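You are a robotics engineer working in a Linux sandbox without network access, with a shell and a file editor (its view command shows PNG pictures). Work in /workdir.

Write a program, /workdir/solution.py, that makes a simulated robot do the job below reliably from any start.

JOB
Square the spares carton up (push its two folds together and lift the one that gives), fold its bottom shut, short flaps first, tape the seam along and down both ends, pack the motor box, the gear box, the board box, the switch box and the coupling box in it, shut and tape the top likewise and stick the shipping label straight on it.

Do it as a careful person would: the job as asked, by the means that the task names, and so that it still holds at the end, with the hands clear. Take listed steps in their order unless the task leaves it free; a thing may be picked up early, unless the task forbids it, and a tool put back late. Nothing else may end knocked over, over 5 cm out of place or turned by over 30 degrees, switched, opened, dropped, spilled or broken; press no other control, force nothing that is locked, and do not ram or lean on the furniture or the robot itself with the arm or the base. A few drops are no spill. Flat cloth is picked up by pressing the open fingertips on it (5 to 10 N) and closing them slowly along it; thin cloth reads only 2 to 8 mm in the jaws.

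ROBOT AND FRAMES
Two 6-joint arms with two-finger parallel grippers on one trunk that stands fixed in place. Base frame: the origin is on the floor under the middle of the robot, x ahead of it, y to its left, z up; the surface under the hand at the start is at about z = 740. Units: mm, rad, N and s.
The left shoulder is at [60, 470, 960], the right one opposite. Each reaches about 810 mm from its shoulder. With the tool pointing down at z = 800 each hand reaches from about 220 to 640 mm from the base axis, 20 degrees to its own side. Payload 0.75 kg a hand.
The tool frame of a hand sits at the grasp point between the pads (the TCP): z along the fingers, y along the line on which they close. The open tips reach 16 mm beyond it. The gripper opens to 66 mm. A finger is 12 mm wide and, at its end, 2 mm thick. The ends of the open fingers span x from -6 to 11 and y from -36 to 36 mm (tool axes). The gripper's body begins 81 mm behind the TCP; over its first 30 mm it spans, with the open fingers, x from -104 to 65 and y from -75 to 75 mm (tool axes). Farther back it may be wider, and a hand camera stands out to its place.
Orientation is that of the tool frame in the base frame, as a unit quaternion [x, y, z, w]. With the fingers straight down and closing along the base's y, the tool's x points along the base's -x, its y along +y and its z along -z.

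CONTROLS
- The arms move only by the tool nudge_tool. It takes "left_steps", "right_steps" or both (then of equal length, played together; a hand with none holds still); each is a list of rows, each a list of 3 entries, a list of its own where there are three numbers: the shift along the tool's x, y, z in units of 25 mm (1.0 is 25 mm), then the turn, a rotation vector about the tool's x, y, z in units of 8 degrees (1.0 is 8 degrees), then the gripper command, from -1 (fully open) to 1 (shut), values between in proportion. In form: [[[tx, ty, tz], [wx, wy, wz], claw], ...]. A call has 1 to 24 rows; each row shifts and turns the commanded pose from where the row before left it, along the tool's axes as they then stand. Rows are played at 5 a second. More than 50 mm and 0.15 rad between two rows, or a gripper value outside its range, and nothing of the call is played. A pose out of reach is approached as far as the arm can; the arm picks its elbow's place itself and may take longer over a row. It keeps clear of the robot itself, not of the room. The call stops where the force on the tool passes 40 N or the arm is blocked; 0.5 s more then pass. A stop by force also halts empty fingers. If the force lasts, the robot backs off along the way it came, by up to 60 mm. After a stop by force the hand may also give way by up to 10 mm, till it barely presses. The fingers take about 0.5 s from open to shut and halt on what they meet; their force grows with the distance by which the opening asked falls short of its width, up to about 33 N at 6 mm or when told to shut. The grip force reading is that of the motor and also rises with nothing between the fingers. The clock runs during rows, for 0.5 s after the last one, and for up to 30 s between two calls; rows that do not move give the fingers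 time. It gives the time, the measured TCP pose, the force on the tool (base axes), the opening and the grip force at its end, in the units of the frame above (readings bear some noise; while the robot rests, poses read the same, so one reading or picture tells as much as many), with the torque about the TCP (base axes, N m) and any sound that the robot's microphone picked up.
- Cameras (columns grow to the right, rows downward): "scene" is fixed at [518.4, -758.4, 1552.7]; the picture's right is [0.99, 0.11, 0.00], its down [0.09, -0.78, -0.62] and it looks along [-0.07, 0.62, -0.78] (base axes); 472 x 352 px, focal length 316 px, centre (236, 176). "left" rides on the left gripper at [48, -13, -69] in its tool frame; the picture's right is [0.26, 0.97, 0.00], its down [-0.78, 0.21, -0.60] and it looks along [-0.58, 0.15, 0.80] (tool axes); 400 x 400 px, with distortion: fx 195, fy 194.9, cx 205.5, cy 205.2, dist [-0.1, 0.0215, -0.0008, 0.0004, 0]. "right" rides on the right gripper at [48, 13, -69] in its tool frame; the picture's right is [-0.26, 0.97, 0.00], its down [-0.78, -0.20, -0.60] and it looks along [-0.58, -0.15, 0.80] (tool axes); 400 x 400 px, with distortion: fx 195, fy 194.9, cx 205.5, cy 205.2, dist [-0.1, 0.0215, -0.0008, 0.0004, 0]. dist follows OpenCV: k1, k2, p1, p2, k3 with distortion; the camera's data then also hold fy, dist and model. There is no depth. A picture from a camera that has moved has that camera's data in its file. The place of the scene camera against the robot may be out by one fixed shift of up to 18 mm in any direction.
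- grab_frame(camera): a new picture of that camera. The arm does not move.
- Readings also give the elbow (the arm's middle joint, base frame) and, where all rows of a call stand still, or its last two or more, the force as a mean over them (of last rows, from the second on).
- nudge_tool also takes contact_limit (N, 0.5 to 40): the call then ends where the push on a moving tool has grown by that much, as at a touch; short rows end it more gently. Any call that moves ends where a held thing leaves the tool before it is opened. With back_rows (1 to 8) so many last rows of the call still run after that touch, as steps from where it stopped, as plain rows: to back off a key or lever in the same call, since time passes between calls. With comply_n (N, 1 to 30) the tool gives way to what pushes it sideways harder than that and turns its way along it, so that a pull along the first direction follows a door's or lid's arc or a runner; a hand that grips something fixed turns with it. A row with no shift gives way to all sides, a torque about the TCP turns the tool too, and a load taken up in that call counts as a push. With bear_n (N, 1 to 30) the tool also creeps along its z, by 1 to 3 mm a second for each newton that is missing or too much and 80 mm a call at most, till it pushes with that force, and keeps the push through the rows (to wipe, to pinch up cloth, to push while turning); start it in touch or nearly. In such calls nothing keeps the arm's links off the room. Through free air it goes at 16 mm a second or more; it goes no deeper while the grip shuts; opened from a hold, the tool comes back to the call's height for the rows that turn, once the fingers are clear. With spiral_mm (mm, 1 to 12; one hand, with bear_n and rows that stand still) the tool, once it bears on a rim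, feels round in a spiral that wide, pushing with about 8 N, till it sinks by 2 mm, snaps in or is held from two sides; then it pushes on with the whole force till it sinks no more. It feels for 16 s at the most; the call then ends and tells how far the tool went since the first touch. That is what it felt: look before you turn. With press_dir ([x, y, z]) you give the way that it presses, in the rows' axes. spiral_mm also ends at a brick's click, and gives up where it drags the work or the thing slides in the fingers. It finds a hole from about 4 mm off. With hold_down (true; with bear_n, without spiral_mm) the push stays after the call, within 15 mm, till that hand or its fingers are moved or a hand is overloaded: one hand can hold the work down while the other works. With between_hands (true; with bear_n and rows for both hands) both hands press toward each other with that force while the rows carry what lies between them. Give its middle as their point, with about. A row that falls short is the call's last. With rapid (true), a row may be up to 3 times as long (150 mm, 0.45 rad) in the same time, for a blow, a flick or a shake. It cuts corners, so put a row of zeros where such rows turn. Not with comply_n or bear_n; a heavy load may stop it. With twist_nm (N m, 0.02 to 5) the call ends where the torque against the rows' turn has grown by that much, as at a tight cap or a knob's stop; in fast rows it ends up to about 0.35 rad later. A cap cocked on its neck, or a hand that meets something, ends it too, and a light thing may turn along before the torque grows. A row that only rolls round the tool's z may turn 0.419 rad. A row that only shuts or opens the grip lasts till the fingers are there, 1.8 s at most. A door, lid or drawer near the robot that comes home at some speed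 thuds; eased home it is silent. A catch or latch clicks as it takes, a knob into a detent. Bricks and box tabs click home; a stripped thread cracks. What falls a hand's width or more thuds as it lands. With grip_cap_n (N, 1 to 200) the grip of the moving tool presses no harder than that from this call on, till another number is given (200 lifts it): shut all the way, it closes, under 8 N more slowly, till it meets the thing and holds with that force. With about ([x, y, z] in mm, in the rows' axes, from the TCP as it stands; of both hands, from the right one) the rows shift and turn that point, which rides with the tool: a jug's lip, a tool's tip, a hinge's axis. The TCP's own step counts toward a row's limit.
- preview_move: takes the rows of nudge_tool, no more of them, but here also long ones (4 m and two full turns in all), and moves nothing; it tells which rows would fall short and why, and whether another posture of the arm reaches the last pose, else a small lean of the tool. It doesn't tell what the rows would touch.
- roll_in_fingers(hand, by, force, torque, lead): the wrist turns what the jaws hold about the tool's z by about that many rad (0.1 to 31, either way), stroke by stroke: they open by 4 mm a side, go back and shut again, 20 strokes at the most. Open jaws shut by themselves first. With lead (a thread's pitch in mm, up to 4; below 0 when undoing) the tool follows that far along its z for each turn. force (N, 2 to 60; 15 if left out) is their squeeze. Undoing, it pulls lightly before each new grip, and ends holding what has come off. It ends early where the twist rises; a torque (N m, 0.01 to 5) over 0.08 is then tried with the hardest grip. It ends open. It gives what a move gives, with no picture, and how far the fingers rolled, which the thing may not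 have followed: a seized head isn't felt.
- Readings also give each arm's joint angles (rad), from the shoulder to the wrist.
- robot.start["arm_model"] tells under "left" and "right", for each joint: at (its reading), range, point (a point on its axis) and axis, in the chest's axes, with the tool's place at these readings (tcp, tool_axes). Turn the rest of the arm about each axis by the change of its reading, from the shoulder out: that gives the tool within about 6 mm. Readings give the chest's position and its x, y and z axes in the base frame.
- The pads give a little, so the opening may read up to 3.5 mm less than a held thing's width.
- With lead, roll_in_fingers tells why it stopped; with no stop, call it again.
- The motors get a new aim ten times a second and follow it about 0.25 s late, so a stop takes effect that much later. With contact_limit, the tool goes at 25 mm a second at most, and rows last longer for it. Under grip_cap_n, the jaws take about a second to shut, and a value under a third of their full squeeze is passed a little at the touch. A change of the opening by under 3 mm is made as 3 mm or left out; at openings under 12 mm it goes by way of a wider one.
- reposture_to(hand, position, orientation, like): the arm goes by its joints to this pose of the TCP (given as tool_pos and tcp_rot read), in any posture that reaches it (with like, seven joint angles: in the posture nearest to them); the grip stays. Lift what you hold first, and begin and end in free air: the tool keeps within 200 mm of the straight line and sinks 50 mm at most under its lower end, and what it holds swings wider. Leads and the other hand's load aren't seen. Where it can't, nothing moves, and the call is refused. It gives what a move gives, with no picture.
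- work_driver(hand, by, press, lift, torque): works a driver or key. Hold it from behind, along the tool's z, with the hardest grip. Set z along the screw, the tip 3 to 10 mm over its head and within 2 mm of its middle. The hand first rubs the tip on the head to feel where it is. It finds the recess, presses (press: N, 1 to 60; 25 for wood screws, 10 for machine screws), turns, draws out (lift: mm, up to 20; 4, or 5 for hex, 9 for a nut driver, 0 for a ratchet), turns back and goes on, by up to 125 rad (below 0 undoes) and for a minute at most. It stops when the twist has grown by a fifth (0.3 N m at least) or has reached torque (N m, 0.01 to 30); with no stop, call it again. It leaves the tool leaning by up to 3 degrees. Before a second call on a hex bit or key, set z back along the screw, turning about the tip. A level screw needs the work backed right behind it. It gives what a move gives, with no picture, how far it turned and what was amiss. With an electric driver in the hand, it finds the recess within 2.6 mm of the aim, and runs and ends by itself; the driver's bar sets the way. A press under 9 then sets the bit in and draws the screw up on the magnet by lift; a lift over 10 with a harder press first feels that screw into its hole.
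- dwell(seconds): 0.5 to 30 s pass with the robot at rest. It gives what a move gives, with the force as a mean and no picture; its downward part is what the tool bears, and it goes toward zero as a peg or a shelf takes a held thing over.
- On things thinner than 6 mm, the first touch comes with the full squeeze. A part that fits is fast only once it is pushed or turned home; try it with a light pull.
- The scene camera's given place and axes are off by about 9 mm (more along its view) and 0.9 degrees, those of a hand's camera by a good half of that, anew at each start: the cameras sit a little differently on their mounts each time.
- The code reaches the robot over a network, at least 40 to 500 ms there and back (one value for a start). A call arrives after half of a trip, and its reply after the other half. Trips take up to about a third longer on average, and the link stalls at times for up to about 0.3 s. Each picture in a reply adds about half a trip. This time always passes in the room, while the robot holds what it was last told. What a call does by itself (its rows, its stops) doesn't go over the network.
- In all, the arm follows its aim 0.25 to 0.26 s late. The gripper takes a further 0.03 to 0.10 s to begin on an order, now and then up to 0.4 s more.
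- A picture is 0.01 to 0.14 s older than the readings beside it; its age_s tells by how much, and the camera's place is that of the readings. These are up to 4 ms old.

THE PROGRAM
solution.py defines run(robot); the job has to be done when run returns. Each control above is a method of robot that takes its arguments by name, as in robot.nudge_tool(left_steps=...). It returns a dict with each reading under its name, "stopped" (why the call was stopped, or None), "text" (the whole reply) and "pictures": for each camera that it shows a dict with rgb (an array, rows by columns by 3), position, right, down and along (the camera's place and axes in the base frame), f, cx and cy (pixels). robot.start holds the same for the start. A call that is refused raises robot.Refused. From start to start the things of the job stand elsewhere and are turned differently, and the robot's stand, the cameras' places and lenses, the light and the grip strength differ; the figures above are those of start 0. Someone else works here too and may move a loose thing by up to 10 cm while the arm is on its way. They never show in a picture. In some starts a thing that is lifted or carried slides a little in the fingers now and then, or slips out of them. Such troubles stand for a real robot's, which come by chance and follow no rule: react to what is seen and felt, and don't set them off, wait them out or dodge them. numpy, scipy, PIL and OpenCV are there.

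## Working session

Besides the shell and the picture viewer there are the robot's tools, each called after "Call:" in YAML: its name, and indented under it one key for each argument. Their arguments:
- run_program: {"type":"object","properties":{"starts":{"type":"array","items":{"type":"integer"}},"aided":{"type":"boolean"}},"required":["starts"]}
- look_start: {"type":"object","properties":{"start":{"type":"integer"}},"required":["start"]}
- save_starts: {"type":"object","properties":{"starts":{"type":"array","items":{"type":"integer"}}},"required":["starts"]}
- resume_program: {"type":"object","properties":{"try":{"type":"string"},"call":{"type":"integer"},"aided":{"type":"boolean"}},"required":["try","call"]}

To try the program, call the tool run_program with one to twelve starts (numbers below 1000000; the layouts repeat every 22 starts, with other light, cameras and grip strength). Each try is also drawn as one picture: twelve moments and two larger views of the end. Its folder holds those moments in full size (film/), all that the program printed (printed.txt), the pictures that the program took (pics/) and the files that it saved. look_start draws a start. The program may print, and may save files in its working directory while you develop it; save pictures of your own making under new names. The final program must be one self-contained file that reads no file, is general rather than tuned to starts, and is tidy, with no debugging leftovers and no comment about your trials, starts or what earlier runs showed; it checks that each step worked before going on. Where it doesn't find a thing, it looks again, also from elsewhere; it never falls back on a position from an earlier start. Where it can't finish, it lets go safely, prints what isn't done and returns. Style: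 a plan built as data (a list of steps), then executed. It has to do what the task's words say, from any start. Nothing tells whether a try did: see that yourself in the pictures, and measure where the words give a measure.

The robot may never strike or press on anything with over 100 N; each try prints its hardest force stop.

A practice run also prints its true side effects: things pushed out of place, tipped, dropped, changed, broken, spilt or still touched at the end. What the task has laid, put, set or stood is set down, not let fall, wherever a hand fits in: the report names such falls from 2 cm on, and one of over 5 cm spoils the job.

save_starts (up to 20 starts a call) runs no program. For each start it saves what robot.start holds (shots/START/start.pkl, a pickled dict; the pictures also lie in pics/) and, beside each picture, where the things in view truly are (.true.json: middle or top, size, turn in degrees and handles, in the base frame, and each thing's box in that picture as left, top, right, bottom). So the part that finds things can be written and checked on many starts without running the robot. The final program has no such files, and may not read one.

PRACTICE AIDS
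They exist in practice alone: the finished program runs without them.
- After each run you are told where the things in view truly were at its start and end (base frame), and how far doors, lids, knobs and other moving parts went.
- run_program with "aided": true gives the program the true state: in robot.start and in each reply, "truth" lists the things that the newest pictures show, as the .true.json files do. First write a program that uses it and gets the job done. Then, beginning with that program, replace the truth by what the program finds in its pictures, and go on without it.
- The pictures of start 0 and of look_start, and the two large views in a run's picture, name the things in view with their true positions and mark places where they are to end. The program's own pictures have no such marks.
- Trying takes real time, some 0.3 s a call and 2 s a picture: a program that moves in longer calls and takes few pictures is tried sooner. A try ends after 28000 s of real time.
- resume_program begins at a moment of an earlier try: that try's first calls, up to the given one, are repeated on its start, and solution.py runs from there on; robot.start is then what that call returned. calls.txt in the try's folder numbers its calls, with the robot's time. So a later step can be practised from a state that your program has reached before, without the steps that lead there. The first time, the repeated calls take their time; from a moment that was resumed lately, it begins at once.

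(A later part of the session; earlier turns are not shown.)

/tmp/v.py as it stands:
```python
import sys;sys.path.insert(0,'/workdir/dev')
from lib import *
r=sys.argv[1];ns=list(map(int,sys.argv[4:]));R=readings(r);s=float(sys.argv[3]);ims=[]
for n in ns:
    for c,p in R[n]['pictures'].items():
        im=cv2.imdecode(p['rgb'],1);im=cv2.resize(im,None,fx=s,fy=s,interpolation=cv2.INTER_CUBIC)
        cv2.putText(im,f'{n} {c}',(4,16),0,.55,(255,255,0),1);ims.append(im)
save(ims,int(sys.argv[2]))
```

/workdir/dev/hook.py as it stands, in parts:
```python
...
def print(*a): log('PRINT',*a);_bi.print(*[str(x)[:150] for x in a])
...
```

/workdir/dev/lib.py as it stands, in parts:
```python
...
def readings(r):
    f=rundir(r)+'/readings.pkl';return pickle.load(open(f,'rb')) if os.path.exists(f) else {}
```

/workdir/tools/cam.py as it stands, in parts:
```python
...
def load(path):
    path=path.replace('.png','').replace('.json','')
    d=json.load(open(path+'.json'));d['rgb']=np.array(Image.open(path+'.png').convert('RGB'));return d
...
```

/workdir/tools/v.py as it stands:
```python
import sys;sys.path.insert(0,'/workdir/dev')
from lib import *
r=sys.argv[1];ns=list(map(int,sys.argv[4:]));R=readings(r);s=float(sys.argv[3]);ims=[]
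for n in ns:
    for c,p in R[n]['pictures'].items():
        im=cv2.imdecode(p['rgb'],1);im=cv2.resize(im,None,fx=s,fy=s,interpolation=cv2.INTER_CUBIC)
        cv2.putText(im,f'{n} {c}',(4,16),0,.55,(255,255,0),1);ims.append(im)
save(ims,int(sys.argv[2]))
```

```bash
cd /workdir && for s in 8; do echo "=== s$s"; grep -n "STOP" -B36 -A4 runs/105_start$s/log.txt | cut -c1-260 | tail -44; done
```

```text
=== s8
491-#594 t1065 settle:1173 enter_carton:2574 | r lag(2,-1,1) r0 g36.2 F(0,0,0) est(-2,0,2) rd11
492-#595 t1066 settle:1173 enter_carton:2574 | r lag(-2,-2,-2) r0 g36.2 F(0,0,0) est(-2,0,3) rd5
493-#596 t1068 enter_carton:2575 | r lag(0,1,0) r0 g36.2 F(0,0,0) est(-1,0,3) rd4
494-#597 t1069 set_box_down:1608 | r lag(0,1,0) r0 g36.2 F(0,0,0) est(-1,0,4) rd3
495-#598 t1071 set_box_down:1610 | r lag(2,2,2) r0 g36.2 F(0,0,0) est(-1,0,2) rd5
496-#599 t1072 grip:1161 set_box_down:1611 | r lag(2,2,2) r0 g51.2 F(0,0,0) est(-1,0,3) rd4
497-#600 t1074 set_box_down:1613 | r lag(1,0,0) r0 g51.2 F(0,0,0) est(-1,0,3) rd5
498-#601 t1076 set_box_down:1614 | r lag(-1,-1,0) r0 g51.2 F(0,0,0) est(-3,-1,1) rd4
499-   cpu 1 site [ 459.1 -205.5  123.3]
500-MARK 601
501-   boxes board box [484, -245, 758] y-56.0 t0; coupling box [484, -244, 810] y-56.0 t0; gear box [429, -162, 809] y-55.0 t0; switch box [486, -246, 782] y124.0 t0
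502-== fold the top shut () call 601 t1076
503-  #602 see [ 461.1 -208.7  124.8   90. ] -> [ 460.7 -207.1  123.9   90. ] front [ 388.4 -255.6  791.5] | truth  [527, -157, 792] y-57.0 t90; backB 90; backT -7; backW 92; frontB 90; frontT -6; leftW 88; rightB 90; rightW 88
504-  #606 see [ 460.7 -207.1  123.9   90. ] -> [ 463.9 -206.4  124.2   90. ] front [ 391.9 -255.4  791.5] | truth  [527, -157, 792] y-57.0 t90; backB 90; backT -7; backW 92; frontB 90; frontT -6; leftW 88; rightB 90; rightW 88
505-#607 t1088 pinch_flap:1945 fold_right_flap:2162 | l lag(-1,0,1) r0 g66.0 F(0,0,0) est(2,-3,-1) rd17
506-#608 t1090 grip:1161 pinch_flap:1946 | l lag(-1,0,0) r0 g2.4 F(0,0,0) est(2,-2,0) rd10
507-#609 t1091 fold_right_flap:2163 | l lag(-1,0,1) r0 g2.4 F(0,0,-6) est(3,-4,-6) rd20
508-#610 t1093 pinch_flap:1945 fold_right_flap:2164 | r lag(3,-2,-2) r0 g66.0 F(0,0,0) est(-4,-1,3) rd10
509-#611 t1094 grip:1161 pinch_flap:1946 | r lag(4,2,-1) r1 g2.6 F(0,0,0) est(-4,-2,3) rd10
510-#612 t1095 fold_right_flap:2165 | r lag(3,3,-2) r1 g2.6 F(0,0,-7) est(-3,-2,-4) rd13
511-#613 t1099 fold_right_flap:2166 | r lag(1,3,-5) r1 g3.1 F(0,0,-7) est(-3,-2,-5) rd17
512-#614 t1105 fold_right_flap:2168 | r lag(5,10,0) r1 g22.4 F(0,0,-4) est(-3,-5,0) rd8
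513-#615 t1106 fold_right_flap:2168 | r lag(3,10,-2) r1 g12.9 F(0,0,-4) est(-2,-5,-2) rd10
514-#616 t1108 fold_right_flap:2170 | r lag(5,12,-2) r1 g0.0 F(0,0,-7) est(-2,-5,-4) rd14
515-   cpu 1 site [ 459.1 -205.5  123.3]
516-MARK 616
517-    snap 617:  [528, -157, 792] y-57.0 t90; backB 90; backT -7; backW 92; frontB 90; frontT -9; leftW 88; rightB 90; rightT 99; rightW 88
518-== fold the top shut () call 617 t1108
519-#618 t1111 let_go:2181 | l lag(0,-2,0) r0 g43.7 F(0,0,0) est(-1,2,1) rd16
520-  #619 see [ 463.9 -206.4  124.2   90. ] -> [ 463.9 -207.2  124.    90. ] front [ 391.8 -255.8  791.5] | truth  [528, -157, 792] y-57.0 t90; backB 90; backT -7; backW 92; frontB 90; frontT -6; leftW 88; rightB 90; rightT 99; rightW 88
521-#620 t1113 fold_left_flap:2188 | l lag(-4,-2,-2) r1 g66.0 F(0,0,0) est(1,-1,0) rd12
522-#621 t1118 fold_left_flap:2189 | l lag(8,6,-5) r1 g65.6 F(0,-1,-3) est(0,-3,-1) rd20
523-   cpu 0 site [ 459.1 -205.5  123.3]
524-MARK 621
525-    snap 622:  [528, -157, 792] y-57.0 t90; backB 90; backT -7; backW 92; frontB 90; frontT -6; leftT 69; leftW 88; rightB 90; rightT 99; rightW 88
526-== fold the top shut () call 622 t1118
527:#623 STOP ['fold_back_flap:2200'] stopped in row 24 (left hand): the held thing left the tool; the commanded pose  [-1.4  4.8  3.9]
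528-PRINT trouble in "fold the top shut": stopped in row 24 (left hand): the held thing left the tool; the commanded pose is now the measured one
529-#624 t1126 back_off:2834 | l lag(0,-4,15) r2 g31.3 F(0,0,0) est(0,1,-3) rd17
530-#627 t1134 back_off:2834 | r lag(3,14,15) r3 g29.9 F(0,0,0) est(-3,-4,-6) rd10
531-   cpu 0 site [ 459.1 -205.5  123.3]
```

```bash
cd /workdir && for s in 19; do echo "=== s$s"; grep -n "== fold the bottom" runs/105_start$s/log.txt; awk '/== fold the bottom shut/{n++} n>=2' runs/105_start$s/log.txt | cut -c1-230 | head -48; done
```

```text
=== s19
156:== fold the bottom shut () call 230 t381
176:== fold the bottom shut () call 251 t426
184:== fold the bottom shut () call 256 t435
201:== fold the bottom shut () call 271 t458
== fold the bottom shut () call 251 t426
#252 t428 let_go:2181 | l lag(-1,-1,0) r0 g44.4 F(0,0,0) est(1,-1,0) rd15
  #253 see [ 431.9 -203.6  127.1   90. ] -> [ 427.1 -197.8  127.4   86. ] front [ 354.5 -245.8  877.5] | truth  [347, -251, 876] y-54.0 t90; backB -8; backW 94; frontB -8; leftW 86; rightB 73; rightW 86
#254 t430 fold_left_flap:2188 | l lag(-2,0,0) r0 g65.9 F(0,0,0) est(2,-2,0) rd5
#255 t435 fold_left_flap:2189 | l lag(4,4,-1) r1 g65.8 F(0,-1,-3) est(1,-3,-3) rd17
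   cpu 0 site [ 432.  -203.1  127.1]
MARK 255
    snap 256:  [347, -251, 876] y-54.0 t90; backB -9; backW 94; frontB -8; leftW 86; rightB 73; rightW 86
== fold the bottom shut () call 256 t435
#257 t436 let_go:2181 | r lag(2,-1,0) r0 g65.8 F(0,0,0) est(0,1,0) rd3
    snap 258:  [347, -251, 876] y-54.0 t90; backB -9; backW 94; frontB -6; leftB 63; leftW 86; rightB 73; rightW 86
#260 t442 fold_back_flap:2199 | r lag(6,-1,8) r2 g37.2 F(0,0,-6) est(-1,1,-11) rd19
    snap 261:  [354, -247, 876] y-54.0 t90; backB -9; backW 94; frontB -6; frontT -4; leftB 64; leftW 86; rightB 76; rightW 86
#262 t448 fold_back_flap:2200 | l lag(7,3,-2) r0 g28.4 F(-6,-4,-10) est(-10,-1,-9) rd18
    snap 263:  [350, -250, 876] y-54.0 t90; backB 67; backW 92; frontB -6; leftB 103; rightB 107; rightW 88
#264 t453 fold_back_flap:2200 | l lag(-12,-4,-1) r1 g12.1 F(0,0,-6) est(4,-4,-7) rd19
    snap 265:  [353, -248, 876] y-54.0 t90; backB 90; backT 3; backW 92; frontB -6; frontT -2; leftB 90; leftW 88; rightW 88
#266 t456 fold_back_flap:2200 | l lag(-10,-2,-3) r1 g0.0 F(0,0,-13) est(4,-4,-14) rd24
    snap 267:  [353, -248, 876] y-54.0 t90; backB 90; backT 2; backW 92; frontB -6; frontT -2; leftB 90; leftW 88; rightW 88
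#268 t458 fold_back_flap:2206 | r lag(2,-2,0) r0 g59.7 F(0,0,0) est(-1,1,-1) rd5
    snap 269:  [353, -248, 876] y-54.0 t90; backB 90; frontB -6; frontT -3; leftB 90; rightB 90; rightW 88
  #270 see [ 430.5 -202.6  127.4   90. ] -> [ 428.5 -195.   125.7   90. ] front [ 357.8 -245.7  877.5] | truth  [353, -248, 876] y-54.0 t90; backB 90; frontB -6; frontT -3; leftB 90; rightB 90; rightW 88
   cpu 0 site [ 432.  -203.1  127.1]
MARK 270
    snap 271:  [353, -248, 876] y-54.0 t90; backB 90; frontB -6; frontT -3; leftB 90; rightB 90; rightW 88
== fold the bottom shut () call 271 t458
#273 t462 fold_front_flap:2213 | r lag(1,-1,0) r0 g0.0 F(0,0,0) est(1,2,-1) rd3
#274 t468 fold_front_flap:2214 | r lag(-2,-7,-10) r2 g0.0 F(0,0,-5) est(3,4,0) rd7
#275 t470 fold_front_flap:2216 | l lag(-7,3,-12) r3 g57.0 F(0,0,-15) est(5,-7,-13) rd24
#276 t471 fold_front_flap:2217 | r lag(-3,-4,-7) r1 g0.0 F(0,0,0) est(3,3,2) rd8
#277 t472 fold_front_flap:2218 | r lag(-1,-2,-3) r0 g0.0 F(0,0,0) est(0,1,-1) rd4
  #278 see [ 428.5 -195.   125.7   90. ] -> [ 476.8 -167.7  139.8   90. ] front [ 420.7 -234.2  877.5] | truth  [414, -233, 877] y-40.0 t91; backB 90; frontB -5; rightB 90; rightW 88
   cpu 0 site [ 432.  -203.1  127.1]
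MARK 278
    snap 279:  [414, -233, 877] y-40.0 t91; backB 90; frontB -5; rightB 90; rightW 88
== take the tape gun () call 279 t472
#282 t479 take_gun:2336 | r lag(0,-3,-2) r0 g66.0 F(0,0,0) est(6,-2,-1) rd7
#283 t480 settle:1173 take_gun:2337 | r lag(3,-4,0) r1 g66.0 F(0,0,0) est(1,0,1) rd9
#284 t481 settle:1173 take_gun:2337 | r lag(0,1,0) r0 g66.0 F(0,0,0) est(3,-1,-1) rd9
#285 t483 grip:1161 take_gun:2338 | r lag(-1,1,0) r0 g21.8 F(0,0,0) est(2,0,0) rd4
#286 t485 take_gun:2342 | r lag(1,2,-1) r1 g21.7 F(0,0,3) est(-1,0,6) rd14
#287 t487 take_gun:2344 | r lag(1,1,-1) r0 g21.7 F(0,0,0) est(-1,0,1) rd13
   cpu 0 site [ 432.  -203.1  127.1]
MARK 288
    snap 289:  [415, -234, 876] y-41.0 t91; backB 90; frontB -6; rightB 90; rightW 88
== tape the bottom () call 289 t487
#292 t498 lead:2358 | r lag(2,-4,-1) r0 g21.7 F(0,0,0) est(0,0,0) rd12
#294 t499 lead:2358 | r lag(2,-3,0) r1 g21.7 F(0,0,0) est(0,1,1) rd19
```

```bash
cd /workdir && for s in 14; do echo "=== s$s"; grep -n "^==\|PRINT" runs/105_start$s/log.txt | tail -14;  tail -52 runs/105_start$s/log.txt | cut -c1-230; done
```

```text
=== s14
6:== find the things on the table () call 33 t53
10:== clear the boxes off the work place () call 45 t72
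68:PRINT trouble in "clear the boxes off the work place": the switch box was not where it had been
98:== choose a site for the open tube (False,) call 168 t287
101:== square the carton and stand it up () call 168 t287
128:== spread the long flaps () call 202 t369
142:== fold the bottom shut () call 215 t391
162:== fold the bottom shut () call 236 t434
170:== fold the bottom shut () call 241 t443
187:== fold the bottom shut () call 256 t468
197:== take the tape gun () call 264 t482
208:== tape the bottom () call 275 t499
244:PRINT trouble in "tape the bottom": the roller does not meet the carton where it should
250:PRINT not done: tape the bottom; put the tape gun back; check the tape; choose a site for packing; turn the carton over; spread the long flaps; pack the motor box; pack the gear box; pack the board box; pack the switch box; pack the coupling box; fold the top shut; take the tape gun; tape the top; lay the label on; press the label down
#268 t491 settle:1173 take_gun:2337 | r lag(1,-1,2) r1 g65.5 F(0,0,0) est(-2,1,-3) rd14
#269 t492 settle:1173 take_gun:2337 | r lag(2,-2,3) r1 g65.3 F(0,0,0) est(-3,2,-4) rd16
#270 t493 settle:1173 take_gun:2337 | r lag(1,1,1) r1 g66.1 F(0,0,0) est(-2,1,-6) rd11
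#271 t495 grip:1161 take_gun:2338 | r lag(-6,1,-8) r1 g22.1 F(0,0,0) est(-1,2,-3) rd5
#272 t497 take_gun:2342 | r lag(-7,1,-10) r2 g22.0 F(0,0,3) est(0,1,2) rd13
#273 t499 take_gun:2344 | r lag(-3,4,-14) r2 g21.8 F(0,0,0) est(0,0,-1) rd16
   cpu 0 site [ 445.9 -190.4  128.9]
MARK 274
    snap 275: backB 90; backT 11; backW 92; frontB 90; leftB 90; leftW 88
== tape the bottom () call 275 t499
#278 t510 lead:2358 | r lag(1,-1,2) r1 g21.6 F(0,0,0) est(0,0,-2) rd2
#280 t512 lead:2358 | r lag(1,-1,1) r1 g21.6 F(0,0,0) est(-1,0,-1) rd1
#281 t513 settle:1173 roll_tape:2366 | r lag(-3,-1,-4) r1 g21.6 F(0,0,0) est(-1,0,-1) rd16
#282 t514 settle:1173 roll_tape:2366 | r lag(-1,1,0) r0 g21.6 F(0,0,0) est(0,0,-1) rd8
#283 t515 settle:1173 roll_tape:2366 | r lag(1,1,0) r0 g21.6 F(0,0,0) est(-1,0,0) rd14
   >> heard: rip t 516.2
#284 t516 lead:2358 | r lag(-9,12,-1) r3 g23.0 F(-4,5,0) est(-2,3,0) rd18
#285 t518 lead:2358 | r lag(-3,1,-2) r3 g23.2 F(-4,5,0) est(-3,5,-1) rd21
#286 t520 lead:2358 | r lag(-6,5,-2) r3 g23.6 F(-4,5,0) est(-4,4,-1) rd16
#287 t522 lead:2358 | r lag(0,2,1) r1 g22.0 F(0,0,0) est(0,0,0) rd18
#289 t523 lead:2358 | r lag(5,-9,0) r1 g21.8 F(0,0,0) est(-1,1,-1) rd3
#290 t524 settle:1173 roll_tape:2366 | r lag(5,-9,0) r1 g21.8 F(0,0,0) est(-1,1,-1) rd16
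#291 t526 settle:1173 roll_tape:2366 | r lag(2,-8,0) r1 g22.0 F(0,0,0) est(-1,3,-2) rd12
#292 t526 settle:1173 roll_tape:2366 | r lag(1,-1,1) r0 g22.1 F(0,0,0) est(-1,3,-2) rd15
#293 t528 lead:2358 | r lag(-8,11,-2) r3 g26.3 F(-4,5,0) est(-3,6,-2) rd21
#294 t531 lead:2358 | r lag(-16,19,-1) r3 g26.6 F(-4,5,0) est(-2,5,-2) rd18
#295 t532 lead:2358 | r lag(-3,6,0) r1 g22.7 F(0,0,0) est(-1,2,-2) rd16
#297 t534 lead:2358 | r lag(-2,6,-2) r1 g22.3 F(0,0,0) est(-1,2,1) rd17
#298 t535 settle:1173 roll_tape:2366 | r lag(-1,4,-1) r0 g22.1 F(0,0,0) est(-1,1,1) rd16
#299 t536 settle:1173 roll_tape:2366 | r lag(-1,4,1) r0 g22.1 F(0,0,0) est(-1,1,1) rd11
#300 t537 settle:1173 roll_tape:2366 | r lag(-1,3,2) r0 g22.0 F(0,0,0) est(-1,1,0) rd12
#301 t538 lead:2358 | r lag(-9,8,0) r3 g25.2 F(-4,5,0) est(-3,5,-1) rd20
#302 t541 lead:2358 | r lag(-13,12,3) r3 g25.6 F(-4,5,0) est(-2,5,-3) rd17
#303 t542 lead:2358 | r lag(-3,1,3) r0 g22.0 F(0,0,0) est(0,1,-1) rd15
#305 t544 lead:2358 | r lag(1,-2,5) r1 g21.2 F(0,0,0) est(-1,1,-2) rd3
#306 t546 settle:1173 roll_tape:2366 | r lag(-1,-2,-3) r0 g21.2 F(0,0,0) est(-1,2,-2) rd17
#307 t546 settle:1173 roll_tape:2366 | r lag(1,0,0) r0 g21.2 F(0,0,0) est(-1,2,-2) rd7
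#308 t548 lead:2358 | r lag(-9,10,-4) r3 g25.4 F(-4,5,0) est(-3,5,-1) rd20
#309 t551 lead:2358 | r lag(-14,16,-4) r3 g25.9 F(-4,5,0) est(-3,5,-2) rd19
#310 t552 lead:2358 | r lag(-1,3,-4) r0 g21.4 F(0,0,0) est(-1,1,-1) rd18
#312 t554 lead:2358 | r lag(3,-5,-4) r1 g21.2 F(0,0,0) est(-1,2,1) rd15
#313 t555 settle:1173 roll_tape:2366 | r lag(3,-5,-1) r1 g21.2 F(0,0,0) est(-1,3,1) rd16
#314 t556 settle:1173 roll_tape:2366 | r lag(2,-1,0) r0 g21.6 F(0,0,0) est(-2,2,1) rd8
#315 t557 settle:1173 roll_tape:2366 | r lag(0,-2,0) r0 g21.8 F(0,0,0) est(-2,3,0) rd11
#316 t559 lead:2358 | r lag(-16,17,3) r5 g27.5 F(-4,5,0) est(-2,6,-3) rd19
PRINT trouble in "tape the bottom": the roller does not meet the carton where it should
#317 t562 back_off:2834 | l lag(1,-1,-2) r0 g59.6 F(0,0,0) est(-1,1,1) rd17
   cpu 1 site [ 445.9 -190.4  128.9]
MARK 318
   RIPS 1 aside 0.0 grip [-62.2   0.7 -24.6  39.   -5.3]
    snap 319:  [331, -161, 877] y-52.0 t90; backB 53; backT 5; backW 92; frontB 53; leftB 89; leftW 88; rightB 89; rightW 88
PRINT not done: tape the bottom; put the tape gun back; check the tape; choose a site for packing; turn the carton over; spread the long flaps; pack the motor box; pack the gear box; pack the board box; pack the switch box; pack t
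```

```bash
cd /workdir && sed -n 176,208p runs/105_start14/log.txt | cut -c1-230; python tools/v.py 105_start19 3 1 269 271 278; cp v/a.png v/b.png;  python tools/v.py 105_start14 3 1 255 263 275 319
```

```text
    snap 248:  [380, -251, 876] y-52.0 t90; backB 65; backW 92; frontB -7; leftB 108; leftW 88; rightB 108; rightW 88
#249 t463 fold_back_flap:2200 | l lag(-7,-4,0) r1 g11.5 F(0,0,-6) est(3,-2,-6) rd17
    snap 250: backB 90; backT 2; backW 92; frontB -7; leftB 90; leftW 88; rightB 107; rightW 88
#251 t466 fold_back_flap:2200 | l lag(-5,-1,-1) r1 g0.0 F(0,0,-13) est(3,-4,-13) rd19
    snap 252: backB 90; backT 3; backW 92; frontB -7; leftB 90; leftW 88; rightB 107; rightW 88
#253 t468 fold_back_flap:2206 | r lag(-1,1,-2) r0 g59.9 F(0,0,0) est(-1,-1,1) rd5
    snap 254: backB 90; backT 3; backW 92; frontB -7; leftB 90; leftW 88; rightB 90; rightW 88
  #255 see [ 441.  -195.8  129.5   90. ] -> [ 446.3 -191.5  129.2   90. ] front [ 378.9 -246.5  877.5] | truth backB 90; backT 3; backW 92; frontB -7; leftB 90; leftW 88; rightB 90; rightW 88
   cpu 0 site [ 445.9 -190.4  128.9]
MARK 255
    snap 256: backB 90; backT 3; backW 92; frontB -7; leftB 90; leftW 88; rightB 90; rightW 88
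== fold the bottom shut () call 256 t468
#258 t473 fold_front_flap:2213 | r lag(-1,1,-1) r0 g0.0 F(0,0,0) est(0,-1,2) rd5
#259 t478 fold_front_flap:2214 | r lag(0,1,-2) r0 g0.0 F(0,0,-5) est(-3,-2,-4) rd11
#260 t480 fold_front_flap:2216 | l lag(3,2,-1) r1 g59.6 F(0,0,-15) est(2,-4,-14) rd25
#261 t482 fold_front_flap:2217 | r lag(-1,1,0) r0 g0.0 F(0,0,0) est(-1,-1,1) rd5
#262 t482 fold_front_flap:2218 | r lag(-2,3,-1) r0 g0.0 F(0,0,0) est(-2,-2,1) rd5
  #263 see [ 446.3 -191.5  129.2   90. ] -> [ 455.9 -181.2  129.    89.9] front [ 388.3 -236.   877.5] | truth backB 90; backT 11; backW 92; frontB 90; leftB 90; leftW 88; rightB 90; rightW 88
   cpu 0 site [ 445.9 -190.4  128.9]
MARK 263
    snap 264: backB 90; backT 11; backW 92; frontB 90; leftB 90; leftW 88; rightB 90; rightW 88
== take the tape gun () call 264 t482
#267 t490 take_gun:2336 | r lag(0,0,3) r0 g65.5 F(0,0,0) est(2,-1,-3) rd9
#268 t491 settle:1173 take_gun:2337 | r lag(1,-1,2) r1 g65.5 F(0,0,0) est(-2,1,-3) rd14
#269 t492 settle:1173 take_gun:2337 | r lag(2,-2,3) r1 g65.3 F(0,0,0) est(-3,2,-4) rd16
#270 t493 settle:1173 take_gun:2337 | r lag(1,1,1) r1 g66.1 F(0,0,0) est(-2,1,-6) rd11
#271 t495 grip:1161 take_gun:2338 | r lag(-6,1,-8) r1 g22.1 F(0,0,0) est(-1,2,-3) rd5
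#272 t497 take_gun:2342 | r lag(-7,1,-10) r2 g22.0 F(0,0,3) est(0,1,2) rd13
#273 t499 take_gun:2344 | r lag(-3,4,-14) r2 g21.8 F(0,0,0) est(0,0,-1) rd16
   cpu 0 site [ 445.9 -190.4  128.9]
MARK 274
    snap 275: backB 90; backT 11; backW 92; frontB 90; leftB 90; leftW 88
== tape the bottom () call 275 t499
```

```bash
cd /workdir && cat src/l_taping.py
```

```text
# ------------------------------------------------------------ steps: taping

GUN_MASS, GUN_HANDLE_WIDTH = 0.33, 22.0
GUN_TAKEN, GUN_CARRIED = vec(-48, 0, -3, 35, 0), vec(-51, 0, -3.5, 51.5, 0)
HOVER = 14.0


@dataclass
class Stretch:
    """A part of the tape's way: the stations in the air before it, and those on the card.

    A station is the roller's middle along the seam and above it, and the gun's slope.
    The roller may be off the card's plane by leeway; the tape is heard to rip as it sticks.
    """
    approach: list
    stations: list
    normal: tuple = (0, 0, 1)
    force: float = 6.0
    leeway: float = 4.0
    rips: int = 2


FAR_END = Stretch([(-170, 62, 70), (-160, -10, 84)], [(-136, -46, 86), (-136, -4, 86)],
                  (-1, 0, 0), 6.0, 14)
SEAM = [Stretch([(-150, 30, 80)], [(-112, 12, 76), (-50, 12, 76)]),
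        Stretch([], [(-56, 12, 76), (10, 12, 74)]),
        Stretch([], [(4, 12, 74), (70, 12, 72)]),
        Stretch([], [(64, 12, 72), (116, 12, 70)])]
NEAR_END = Stretch([(150, 22, 44), (154, -6, 24)], [(136, -16, 20), (136, -46, 20)],
                   (1, 0, 0), 4.5, 10)
CUT = [(152, 10, 36), (110, 70, 52), (50, 80, 58)]
STRETCHES = [FAR_END, *SEAM, NEAR_END]
TAPING = [station for part in STRETCHES for station in part.approach + part.stations] + CUT


def tool_on_gun(grip):
    """The tool's pose in the gun's frame; grip is its place on the handle, its lean and its skew."""
    lean, skew = grip[3:]
    axes = yawed(skew) @ axes_zy(vec(sin(lean), 0, -cos(lean)), vec(0, -1, 0))
    return grip[:3] + vec(0, HANDLE[0, 1], 0), axes


def gun_way(carton, grip, stations, shift=(0, 0, 0)):
    """Waypoints that lead the gun's roller through the stations, shifted along the carton's axes."""
    (left, front, _), way = carton.axes.T, []
    for along, above, slope in stations:
        axes = np.column_stack([-left * cos(slope) - UP * sin(slope),
                                UP * cos(slope) - left * sin(slope), front])
        pose = carton.at(*vec(along, 0, above) + shift) - axes @ ROLLER, axes
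        way.append(compose(pose, tool_on_gun(grip)) + (SHUT,))
    return way


def hold_gun(arm, grip):
    origin, axes = invert(tool_on_gun(grip))
    balls = np.column_stack([origin + GUN_BALLS[:, :3] @ axes.T, GUN_BALLS[:, 3]])
    arm.hold(balls, GUN_MASS, origin + axes @ ROLL, origin + axes @ ROLLER)


def edge_hold(carton):
    """The left hand's waypoints to hold the carton down beside the gun's way."""
    toward = heading(carton.yaw + 150, 32)
    axes = axes_zx(toward, cross(toward, UP))
    point = touching(carton.at(84, -68, 0), UP, axes, SHUT)
    return [shifted(point, UP * 35), pushing(point, -UP * 7)]


def on_lying_gun(place, grip, gap, rise):
    """Waypoints from above the lying gun down to a grip on it."""
    point = compose(gun_lying(*place), tool_on_gun(grip)) + (gap,)
    return [shifted(point, UP * rise), point]


def see_lying_gun(bench):
    """Find the gun anew with the right hand's camera; gives by how much it is off."""
    before = bench.gun
    views = [bench.look('right')]
    match = locate(lambda v: gun_red_parts(gun_lying(*v)), before, (6, 6, 3),
                   [Sight.of(views[0], 'red')])
    place = match.values if match.good(0.6, 40) else None
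    for height in (260, 380):
        if place is None:
            views += [bench.peek(vec(*before[:2], TABLE), height, 'right'), bench.look('scene')]
            place = find_gun(views, cells_near(bench.things['gun'], 200))
    if place is None:
        raise Failed('the tape gun is not to be seen')
    place[2] = before[2] + (place[2] - before[2] + 180) % 360 - 180
    bench.put_gun(place)
    return norm((place - before) * (1, 1, 2)) + 100 * (len(views) > 1)


def see_held_gun(bench):
    """Find how the gun sits in the fingers."""
    if abs(bench.gap('right') + 1 - GUN_HANDLE_WIDTH) > 5:
        raise Slipped('the tape gun is gone from the fingers')
    view, tool = bench.look('right'), bench.pose('right')
    view.hidden = view.border
    for spread in vec(4, 2, 3, 4, 2), vec(15, 3, 6, 10, 3):
        match = locate(lambda grip: gun_red_parts(compose(tool, invert(tool_on_gun(grip)))),
                       bench.gun_grip, spread, [Sight.of(view, 'red')])
        if match.good(0.45, 90):
            bench.gun_grip = match.values
            break
    hold_gun(bench.arms['right'], bench.gun_grip)


def take_gun(bench):
    """Grip the handle from the side; the gun then droops till its handle rests against the hand."""
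    for _ in range(3):
        bench.enter('right', on_lying_gun(bench.gun, GUN_TAKEN, OPEN, 90), UPRIGHT)
        if see_lying_gun(bench) < 25:
            break
    if norm((bench.gun - bench.gun_home) * (1, 1, 2)) > 30:
        bench.gun_home = bench.gun
    bench.move('right', on_lying_gun(bench.gun, GUN_TAKEN, OPEN, 40), 10)
    bench.settle('right')
    bench.grip('right', SHUT)
    if abs(bench.gap('right') + 1 - GUN_HANDLE_WIDTH) > 4.5:
        raise Failed('the fingers did not close on the gun\'s handle')
    bench.gun_grip, bench.gun_aside, bench.things['gun'] = GUN_CARRIED, 0.0, []
    bench.move('right', [pushing(on_lying_gun(bench.gun, GUN_TAKEN, SHUT, 40)[0], UP * 3)], 5)
    hold_gun(bench.arms['right'], GUN_CARRIED)
    bench.move('right', on_lying_gun(bench.gun, GUN_CARRIED, SHUT, 110)[:1], 10, 0.06)
    see_held_gun(bench)


def roll_tape(bench, stretch):
    """Press the roller on and roll it along; where no tape is heard, try beside that line."""
    carton, normal, before = bench.carton, vec(*stretch.normal), bench.heard.count('rip')

    def lead(stations, aside, height, stride, force=0.0):
        shift = vec(0, bench.gun_aside + aside, 0) + normal * height
        for steeper in (0, 3, 6, 9):
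            way = gun_way(carton, bench.gun_grip, [(a, b, c + steeper) for a, b, c in stations], shift)
            if not way or bench.path_through('right', way, UPRIGHT)[1] > 0:
                break
        bench.move('right', [pushing(point, carton.axes @ normal * -force) for point in way],
                   stride, 0.06)

    height, first, last = 0.0, stretch.stations[:1], stretch.stations[-1:]
    lead(stretch.approach, 0, 0, 14)
    for aside in (0, -9, 9, -18, 18):
        see_held_gun(bench)
        lead(first, aside, height + HOVER, 14)
        bench.settle('right')
        for _ in range(4):
            lead(first, aside, height, 4, stretch.force)
            error = bench.lag('right') @ carton.axes @ normal
            if abs(error) < stretch.leeway:
                break
            height += error
            if abs(height) > 28:
                raise Failed('the roller does not meet the carton where it should')
        lead(stretch.stations[1:], aside, height, 4, stretch.force)
        caught = bench.lag('right')[2] > 15
        lead(last, aside, height + HOVER, 6)
        if not caught and bench.heard.count('rip') - before >= stretch.rips:
            bench.gun_aside += aside
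            return
    raise Failed('the tape does not stick')


def tape_far_end(bench):
    bench.enter('right', gun_way(bench.carton, bench.gun_grip, TAPING), UPRIGHT)
    roll_tape(bench, FAR_END)


def tape_seam(bench):
    """Once the tape holds the flaps, the left hand moves out of the gun's way."""
    roll_tape(bench, SEAM[0])
    bench.shift('left', UP * 25, 8)
    way = edge_hold(bench.carton)
    bench.move('left', way[:1], 20, 0.1)
    bench.move('left', way[1:], 8)
    for stretch in SEAM[1:]:
        roll_tape(bench, stretch)


def tape_near_end(bench):
    roll_tape(bench, NEAR_END)
    cut_tape(bench)


def cut_tape(bench):
    bench.move('right', gun_way(bench.carton, bench.gun_grip, CUT), 12, 0.06)
    bench.shift('left', UP * 40, 10)


def return_gun(bench):
    """The gun lands on its nose and settles flat as the hand comes down."""
    arm = bench.arms['right']
    bench.rest('left')
    see_held_gun(bench)
    landing = vec(*bench.gun_grip[:3], GUN_TAKEN[3], bench.gun_grip[4])
    above, down = on_lying_gun(bench.gun_home, landing, SHUT, 70)
    bench.enter('right', on_lying_gun(bench.gun_home, bench.gun_grip, SHUT, 100)[:1] + [above, down],
                UPRIGHT)
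    bench.move('right', [above], 10, 0.06)
    bench.settle('right')
    bench.move('right', [pushing(down, -UP * 4)], 5)
    arm.hold(NOTHING)
    bench.move('right', [down], 4)
    bench.grip('right', 50)
    bench.put_gun(bench.gun_home)
    bench.move('right', on_lying_gun(bench.gun, GUN_TAKEN, OPEN, 90)[:1], 15)
    see_lying_gun(bench)


def tape_shown(view, carton, stretch):
    """At each station: 1 if the seam is more orange than the card beside it, else -1; 0 if hidden."""
    normal, shown = vec(*stretch.normal), []
    if (view.pose[0] - carton.at(*vec(LENGTH / 2, 0, 0) * normal)) @ carton.axes @ normal < 40:
        return np.zeros(3)
    for along, above, _ in np.linspace(*stretch.stations, 3):
        point = vec(along, 0, above) - 12 * normal
        point = np.clip(point, (-124, 0, -40), (124, 0, -10)) if normal[0] else point * (0.95, 0, 0)
        pixels = view.project(np.array([carton.at(*point + (0, aside, 0))
                                        for aside in (-8, 8, -52, 52)]))
        orange = view.sample(view.red - view.blue, pixels)
        in_sight = not view.sample(view.hidden, pixels, 1).any()
        shown.append(in_sight * np.sign(orange[:2].mean() - orange[2:].mean() - 0.12))
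    return vec(*shown)


def bare_stretches(bench):
    """Look at the carton from beyond either end; gives the stretches where tape is missing."""
    carton, views, votes = bench.carton, [bench.look('scene')], np.zeros((len(STRETCHES), 3))

    def nudge(values):
        return replace(carton, centre=carton.centre + values[:3], axes=yawed(carton.yaw + values[3]))

    for hand, sign in zip(HANDS, (1, -1)):
        end = carton.at(sign * LENGTH / 2, 0, 0)
        toward = unit(sign * carton.axes[:, 0] + unit((SHOULDER[hand] - end) * (1, 1, 0)))
        views.append(bench.peek(end, 130, hand, toward, 200))
        bench.rest(hand)
    for view in views:
        match = locate(lambda v: corners(nudge(v).blocks()), np.zeros(4), (7, 7, 5, 2),
                       [bench.sight_of(view, 'carton', 'brown')])
        votes += [tape_shown(bench.calibration.place(view), nudge(match.values), stretch)
                  for stretch in STRETCHES]
    return [stretch for stretch, vote in zip(STRETCHES, votes) if vote.min() < 0]


def mend_tape(bench):
    """Where a part of the tape is missing, a second strip is run over the first."""
    see_standing(bench)
    bare = bare_stretches(bench)
    if bare:
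        take_gun(bench)
        way = edge_hold(bench.carton)
        bench.enter('left', way)
        bench.move('left', way[1:], 8)
        bench.enter('right', gun_way(bench.carton, bench.gun_grip, TAPING), UPRIGHT)
        for stretch in STRETCHES:
            roll_tape(bench, replace(stretch, rips=int(stretch in bare)))
        cut_tape(bench)
        return_gun(bench)
        raise Failed('a second strip of tape was needed')
```

View /workdir/v/b.png

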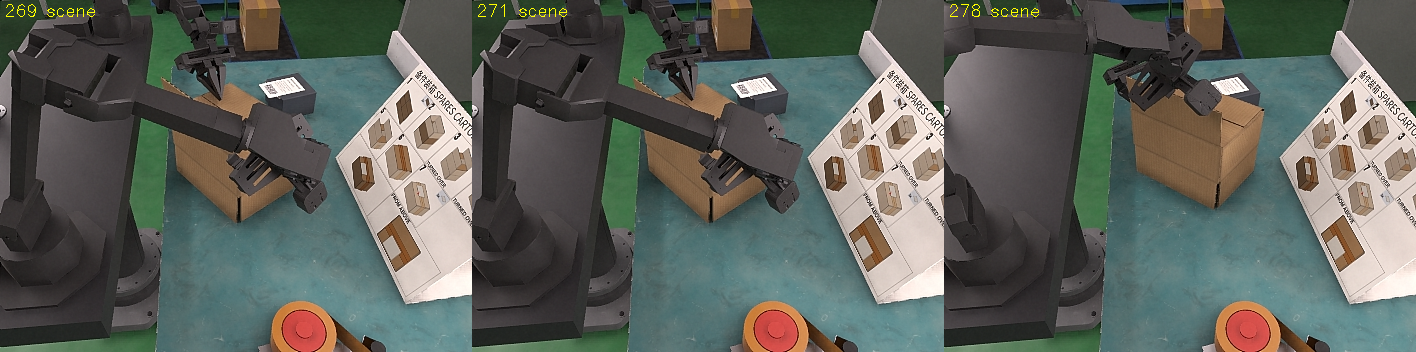

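View /workdir/v/a.png

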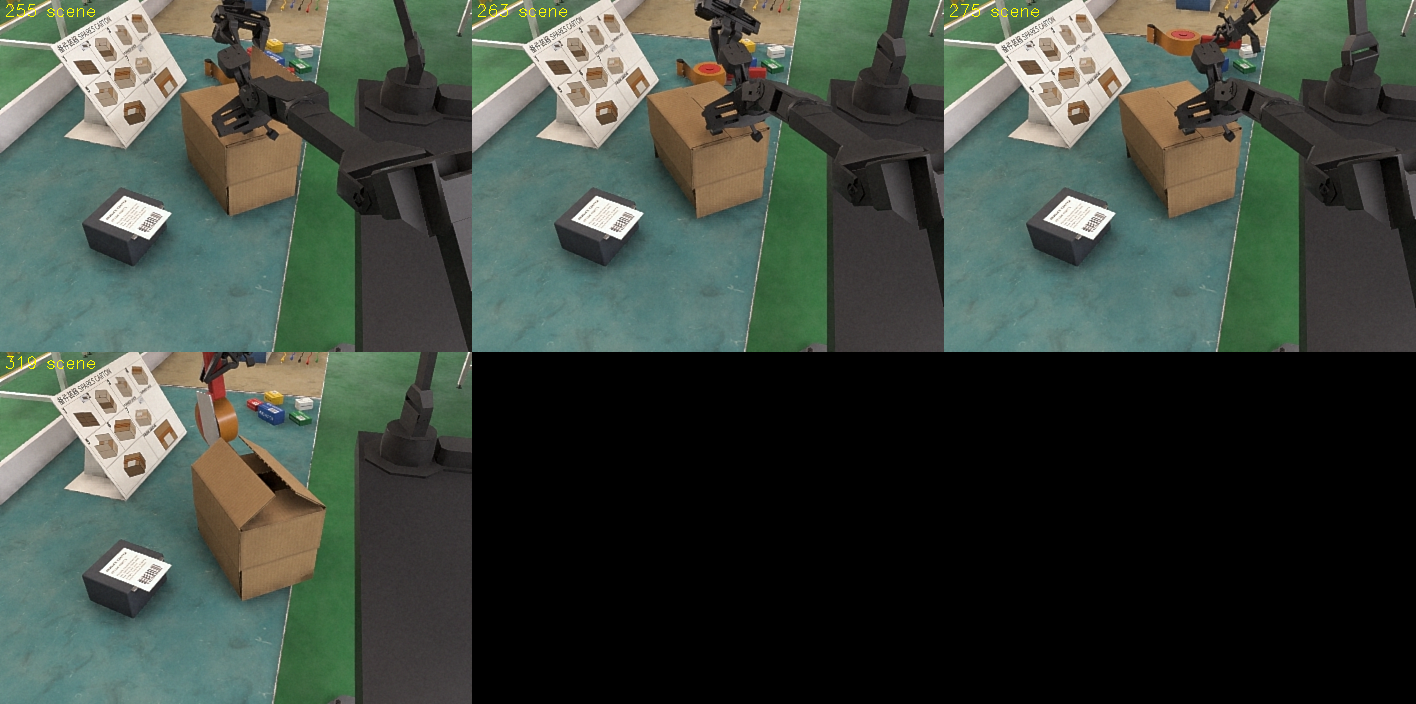

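```bash
cd /workdir && cat > /tmp/a1.py <<'E'
import sys,pickle,numpy as np
np.set_printoptions(precision=0,suppress=True,linewidth=200)
run,lo,hi=sys.argv[1],int(sys.argv[2]),int(sys.argv[3])
R=pickle.load(open(f'/workdir/runs/{run}/readings.pkl','rb'))
for n in range(lo,hi+1):
    r=R.get(n)
    if r and 'left_tool_pos' in r and not r['pictures'] or r and n in(lo,hi):
        print(n,round(r['time'],1),'L',np.array(r['left_tool_pos']),np.array(r['left_contact_force']),'R',np.array(r['right_tool_pos']),np.array(r['right_contact_force']),r.get('heard') or '')
E
python /tmp/a1.py 105_start19 266 278; echo; python /tmp/a1.py 105_start14 258 318 | awk 'NR<8||NR>14'|head -48; ls runs/105_start19/ | head -30
```

```text
266 455.6 L [ 401. -126.  952.] [  8. -17.  15.] R [ 430. -335.  925.] [-2. -0.  9.] 
268 457.9 L [ 402. -125.  952.] [  5. -12.  16.] R [ 435. -381.  996.] [ 1. -0. -4.] 
272 460.9 L [ 402. -125.  952.] [  3. -11.  16.] R [ 331. -305. 1066.] [ 1. -1.  4.] 
273 462.3 L [ 402. -124.  952.] [ 3. -8. 16.] R [ 329. -303.  997.] [-0. -1.  3.] 
274 467.5 L [ 431. -105.  949.] [ 3.  1. 13.] R [ 406. -247.  930.] [-1. -4.  6.] 
275 469.7 L [ 377. -131.  938.] [-5. 13. 19.] R [ 405. -245.  930.] [-2. -4.  4.] 
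276 470.9 L [ 376. -131.  936.] [-7. 11. 20.] R [ 406. -244.  953.] [-1. -3. -8.] 
277 471.9 L [ 376. -131.  936.] [-5.  7. 17.] R [ 408. -244. 1025.] [ 0.  0. -4.] 

258 472.6 L [ 414. -123.  949.] [ 1.  0. 15.] R [ 365. -299. 1002.] [ 1. -0.  5.] 
259 477.8 L [ 425. -116.  948.] [ 1.  0. 16.] R [ 441. -232.  942.] [ 3. -1. 10.] 
260 480.3 L [ 394. -141.  949.] [-5. 12. 22.] R [ 441. -232.  941.] [3. 1. 9.] 
261 481.5 L [ 394. -141.  949.] [-3. 11. 22.] R [ 439. -232.  963.] [ 1. -0. -5.] 
262 482.5 L [ 394. -141.  949.] [-4. 10. 22.] R [ 440. -231. 1031.] [-0. -1. -5.] 
265 487.3 L [ 394. -141.  949.] [-3.  9. 21.] R [ 475. -722.  855.] [1. 0. 3.] 
267 490.3 L [ 393. -142.  949.] [-2.  7. 23.] R [ 476. -722.  768.] [-4.  4.  7.] 
277 508.0 L [ 393. -142.  949.] [-1.  4. 22.] R [ 549. -274. 1190.] [-11.  -6. -11.] 
278 510.1 L [ 393. -142.  949.] [ 0.  4. 23.] R [ 575. -308. 1122.] [1. 1. 2.] 
280 511.6 L [ 392. -143.  949.] [-1.  3. 23.] R [ 578. -304. 1083.] [ 1.  0. -1.] 
281 512.7 L [ 392. -143.  949.] [-1.  3. 23.] R [ 578. -304. 1078.] [-13.  -2.  -8.] 
282 513.7 L [ 392. -143.  949.] [-1.  4. 22.] R [ 578. -304. 1082.] [ 2.  1. -8.] 
283 514.7 L [ 392. -143.  949.] [-1.  2. 23.] R [ 580. -304. 1082.] [13.  4. -1.] 
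284 516.2 L [ 392. -143.  949.] [-1.  2. 24.] R [ 568. -289. 1079.] [18. -0.  0.] rip
285 517.6 L [ 392. -143.  949.] [-2.  3. 23.] R [ 563. -286. 1080.] [21. -4. -2.] 
286 520.5 L [ 392. -143.  950.] [-1.  2. 23.] R [ 560. -283. 1121.] [ -7. -10. -10.] 
287 521.7 L [ 392. -143.  949.] [-1.  2. 21.] R [ 570. -293. 1125.] [-14.  -3. -10.] 
289 523.4 L [ 392. -143.  949.] [-1.  1. 22.] R [ 578. -294. 1088.] [-2. -1. -2.] 
290 524.5 L [ 392. -143.  949.] [-0.  2. 23.] R [ 579. -295. 1087.] [-12.  -5. -10.] 
291 525.5 L [ 392. -143.  949.] [-0.  1. 24.] R [ 578. -294. 1086.] [12. -1. -2.] 
292 526.5 L [ 392. -143.  949.] [ 0.  1. 22.] R [ 576. -288. 1087.] [15. -2. -2.] 
293 528.0 L [ 392. -143.  949.] [-1.  2. 24.] R [ 564. -271. 1084.] [21. -4. -1.] 
294 530.8 L [ 392. -144.  951.] [-1.  1. 24.] R [ 560. -265. 1127.] [ -8. -11. -12.] 
295 532.1 L [ 392. -143.  949.] [ 0.  1. 22.] R [ 573. -282. 1130.] [-12.  -5. -10.] 
297 533.9 L [ 392. -143.  949.] [ 0. -0. 23.] R [ 561. -293. 1084.] [17.  2.  0.] 
298 535.0 L [ 392. -143.  949.] [ 1.  0. 23.] R [ 561. -296. 1086.] [15.  3. -1.] 
299 536.0 L [ 392. -143.  949.] [-0.  1. 24.] R [ 560. -296. 1088.] [10.  2. -5.] 
300 537.0 L [ 392. -143.  949.] [-1.  0. 23.] R [ 560. -297. 1088.] [-8. -1. -9.] 
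301 538.5 L [ 392. -143.  949.] [-0.  0. 24.] R [ 550. -288. 1087.] [19. -5. -1.] 
302 541.3 L [ 392. -144.  950.] [ 1.  1. 24.] R [ 546. -284. 1131.] [ -7. -10. -12.] 
303 542.5 L [ 392. -144.  949.] [-0. -1. 23.] R [ 558. -299. 1131.] [-12.  -3.  -9.] 
305 544.5 L [ 392. -144.  949.] [ 0.  0. 24.] R [ 581. -285. 1092.] [ 1. -2.  2.] 
306 545.5 L [ 392. -144.  949.] [ 1. -0. 23.] R [ 583. -283. 1084.] [-12.  -7.  -9.] 
307 546.5 L [ 392. -144.  949.] [ 0. -1. 23.] R [ 583. -281. 1087.] [ 3. -2. -6.] 
308 548.0 L [ 392. -144.  949.] [-0.  1. 23.] R [ 571. -266. 1082.] [20. -3. -1.] 
309 550.8 L [ 392. -144.  950.] [-0.  0. 25.] R [ 568. -262. 1124.] [ -9. -12. -11.] 
310 552.1 L [ 392. -144.  949.] [ 0. -1. 23.] R [ 582. -280. 1125.] [-13.  -4. -11.] 
312 554.0 L [ 392. -144.  949.] [ 0. -1. 23.] R [ 564. -301. 1085.] [15.  1. -2.] 
313 555.1 L [ 392. -144.  949.] [ 0. -1. 23.] R [ 562. -302. 1089.] [15. -0. -2.] 
314 556.1 L [ 392. -144.  949.] [ 0. -1. 23.] R [ 562. -301. 1090.] [-0. -4. -6.] 
315 557.1 L [ 392. -144.  949.] [-0. -0. 23.] R [ 561. -301. 1090.] [ -3.  -4. -10.] 
316 558.8 L [ 392. -144.  949.] [-0. -0. 24.] R [ 548. -284. 1090.] [18. -6. -4.] 
317 561.5 L [ 360. -103. 1022.] [  8. -14.  -1.] R [ 532. -254. 1090.] [11.  1. -2.] 
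318 567.0 L [ 328.  654. 1115.] [7. 3. 4.] R [ 532. -254. 1089.] [ 8.  2. -3.] 
calls.txt
film
film.png
log.txt
moves.pkl
pics
printed.txt
readings.pkl
solution.py
state0033.pkl
state0045.pkl
state0190.pkl
state0216.pkl
state0229.pkl
state0250.pkl
state0255.pkl
state0270.pkl
state0278.pkl
state0288.pkl
state0332.pklTraceback (most recent call last):
  File "/tmp/a1.py", line 8, in <module>
    print(n,round(r['time'],1),'L',np.array(r['left_tool_pos']),np.array(r['left_contact_force']),'R',np.array(r['right_tool_pos']),np.array(r['right_contact_force']),r.get('heard') or '')
                  ~^^^^^^^^
KeyError: 'time'
```

```bash
cd /workdir && python tools/v.py 105_start14 4 0.9 266 274 279 311; cp v/a.png v/b.png; grep -h "RIPS" runs/105_start*/log.txt | awk 'NR%3==1'; grep -n "take the tape" -A9 runs/105_start4/log.txt | head -12; python - <<'E'
import pickle,numpy as np
for s in (14,):
    st=pickle.load(open(f'/workdir/runs/105_start{s}/state0274.pkl','rb'))
    print(st['gun'],st['gun_home'],st['gun_grip'],[ (k,v.get('centre'),v.get('yaw'),v.get('handles')) for k,v in st['truth'].items() if 'gun' in k])
    st=pickle.load(open(f'/workdir/runs/105_start{s}/state0045.pkl','rb'))
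    print(st['gun'],[ (k,v) for k,v in st['truth'].items() if 'gun' in k])
E
```

```text
   RIPS 3 aside 0.0 grip [-51.5  -1.2  -5.5  50.8  -0.9]
   RIPS 2 aside 0.0 grip [-47.   -0.2  -3.   38.3  -0.1]
   RIPS 4 aside 0.0 grip [-49.9  -0.2  -4.1  39.7  -0.1]
   RIPS 3 aside 0.0 grip [-52.   -1.3  -3.2  50.3  -1.4]
   RIPS 3 aside 0.0 grip [-53.5  -0.9  -6.   52.1  -1.3]
   RIPS 1 aside 0.0 grip [-62.2   0.7 -24.6  39.   -5.3]
   RIPS 11 aside 0.0 grip [-51.3  -1.2   0.4  36.9  -1.3]
   RIPS 12 aside 0.0 grip [-51.2  -0.5  -1.5  35.8  -0.3]
   RIPS 11 aside -9.0 grip [-49.8   0.1  -1.1  35.3  -0.3]
243:== take the tape gun () call 346 t554
244-#349 t562 take_gun:2336 | r lag(-3,-3,-1) r1 g65.9 F(0,0,0) est(9,-2,-4) rd9
245-#350 t563 settle:1173 take_gun:2337 | r lag(0,-4,0) r1 g65.9 F(0,0,0) est(1,1,-1) rd6
246-#351 t564 settle:1173 take_gun:2337 | r lag(0,2,0) r0 g65.9 F(0,0,0) est(2,0,-1) rd9
247-#352 t565 settle:1173 take_gun:2337 | r lag(2,1,1) r0 g65.9 F(0,0,0) est(-3,1,1) rd8
248-#353 t566 grip:1161 take_gun:2338 | r lag(2,0,1) r1 g21.8 F(0,0,0) est(-3,1,0) rd6
249-#354 t568 take_gun:2342 | r lag(-1,1,-3) r1 g21.8 F(0,0,3) est(5,-1,4) rd12
250-#355 t570 take_gun:2344 | r lag(1,6,0) r1 g21.8 F(0,0,0) est(2,0,-1) rd14
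251-   cpu 0 site [ 446.5 -192.3  128.8]
252-MARK 356
--
541:== take the tape gun () call 645 t1034
[ 520.89001119 -691.166669     11.918998  ] [ 521.20582196 -691.84365812   12.15331109] [-55.93782414  -1.88498736 -12.17799766  48.39581077   0.89371886] [('red tape gun', [521.0, -690.0, 882.0], 12.0, [[433.0, -726.0, 876.0]])]Traceback (most recent call last):
  File "<stdin>", line 5, in <module>
FileNotFoundError: [Errno 2] No such file or directory: '/workdir/runs/105_start14/state0045.pkl'
```

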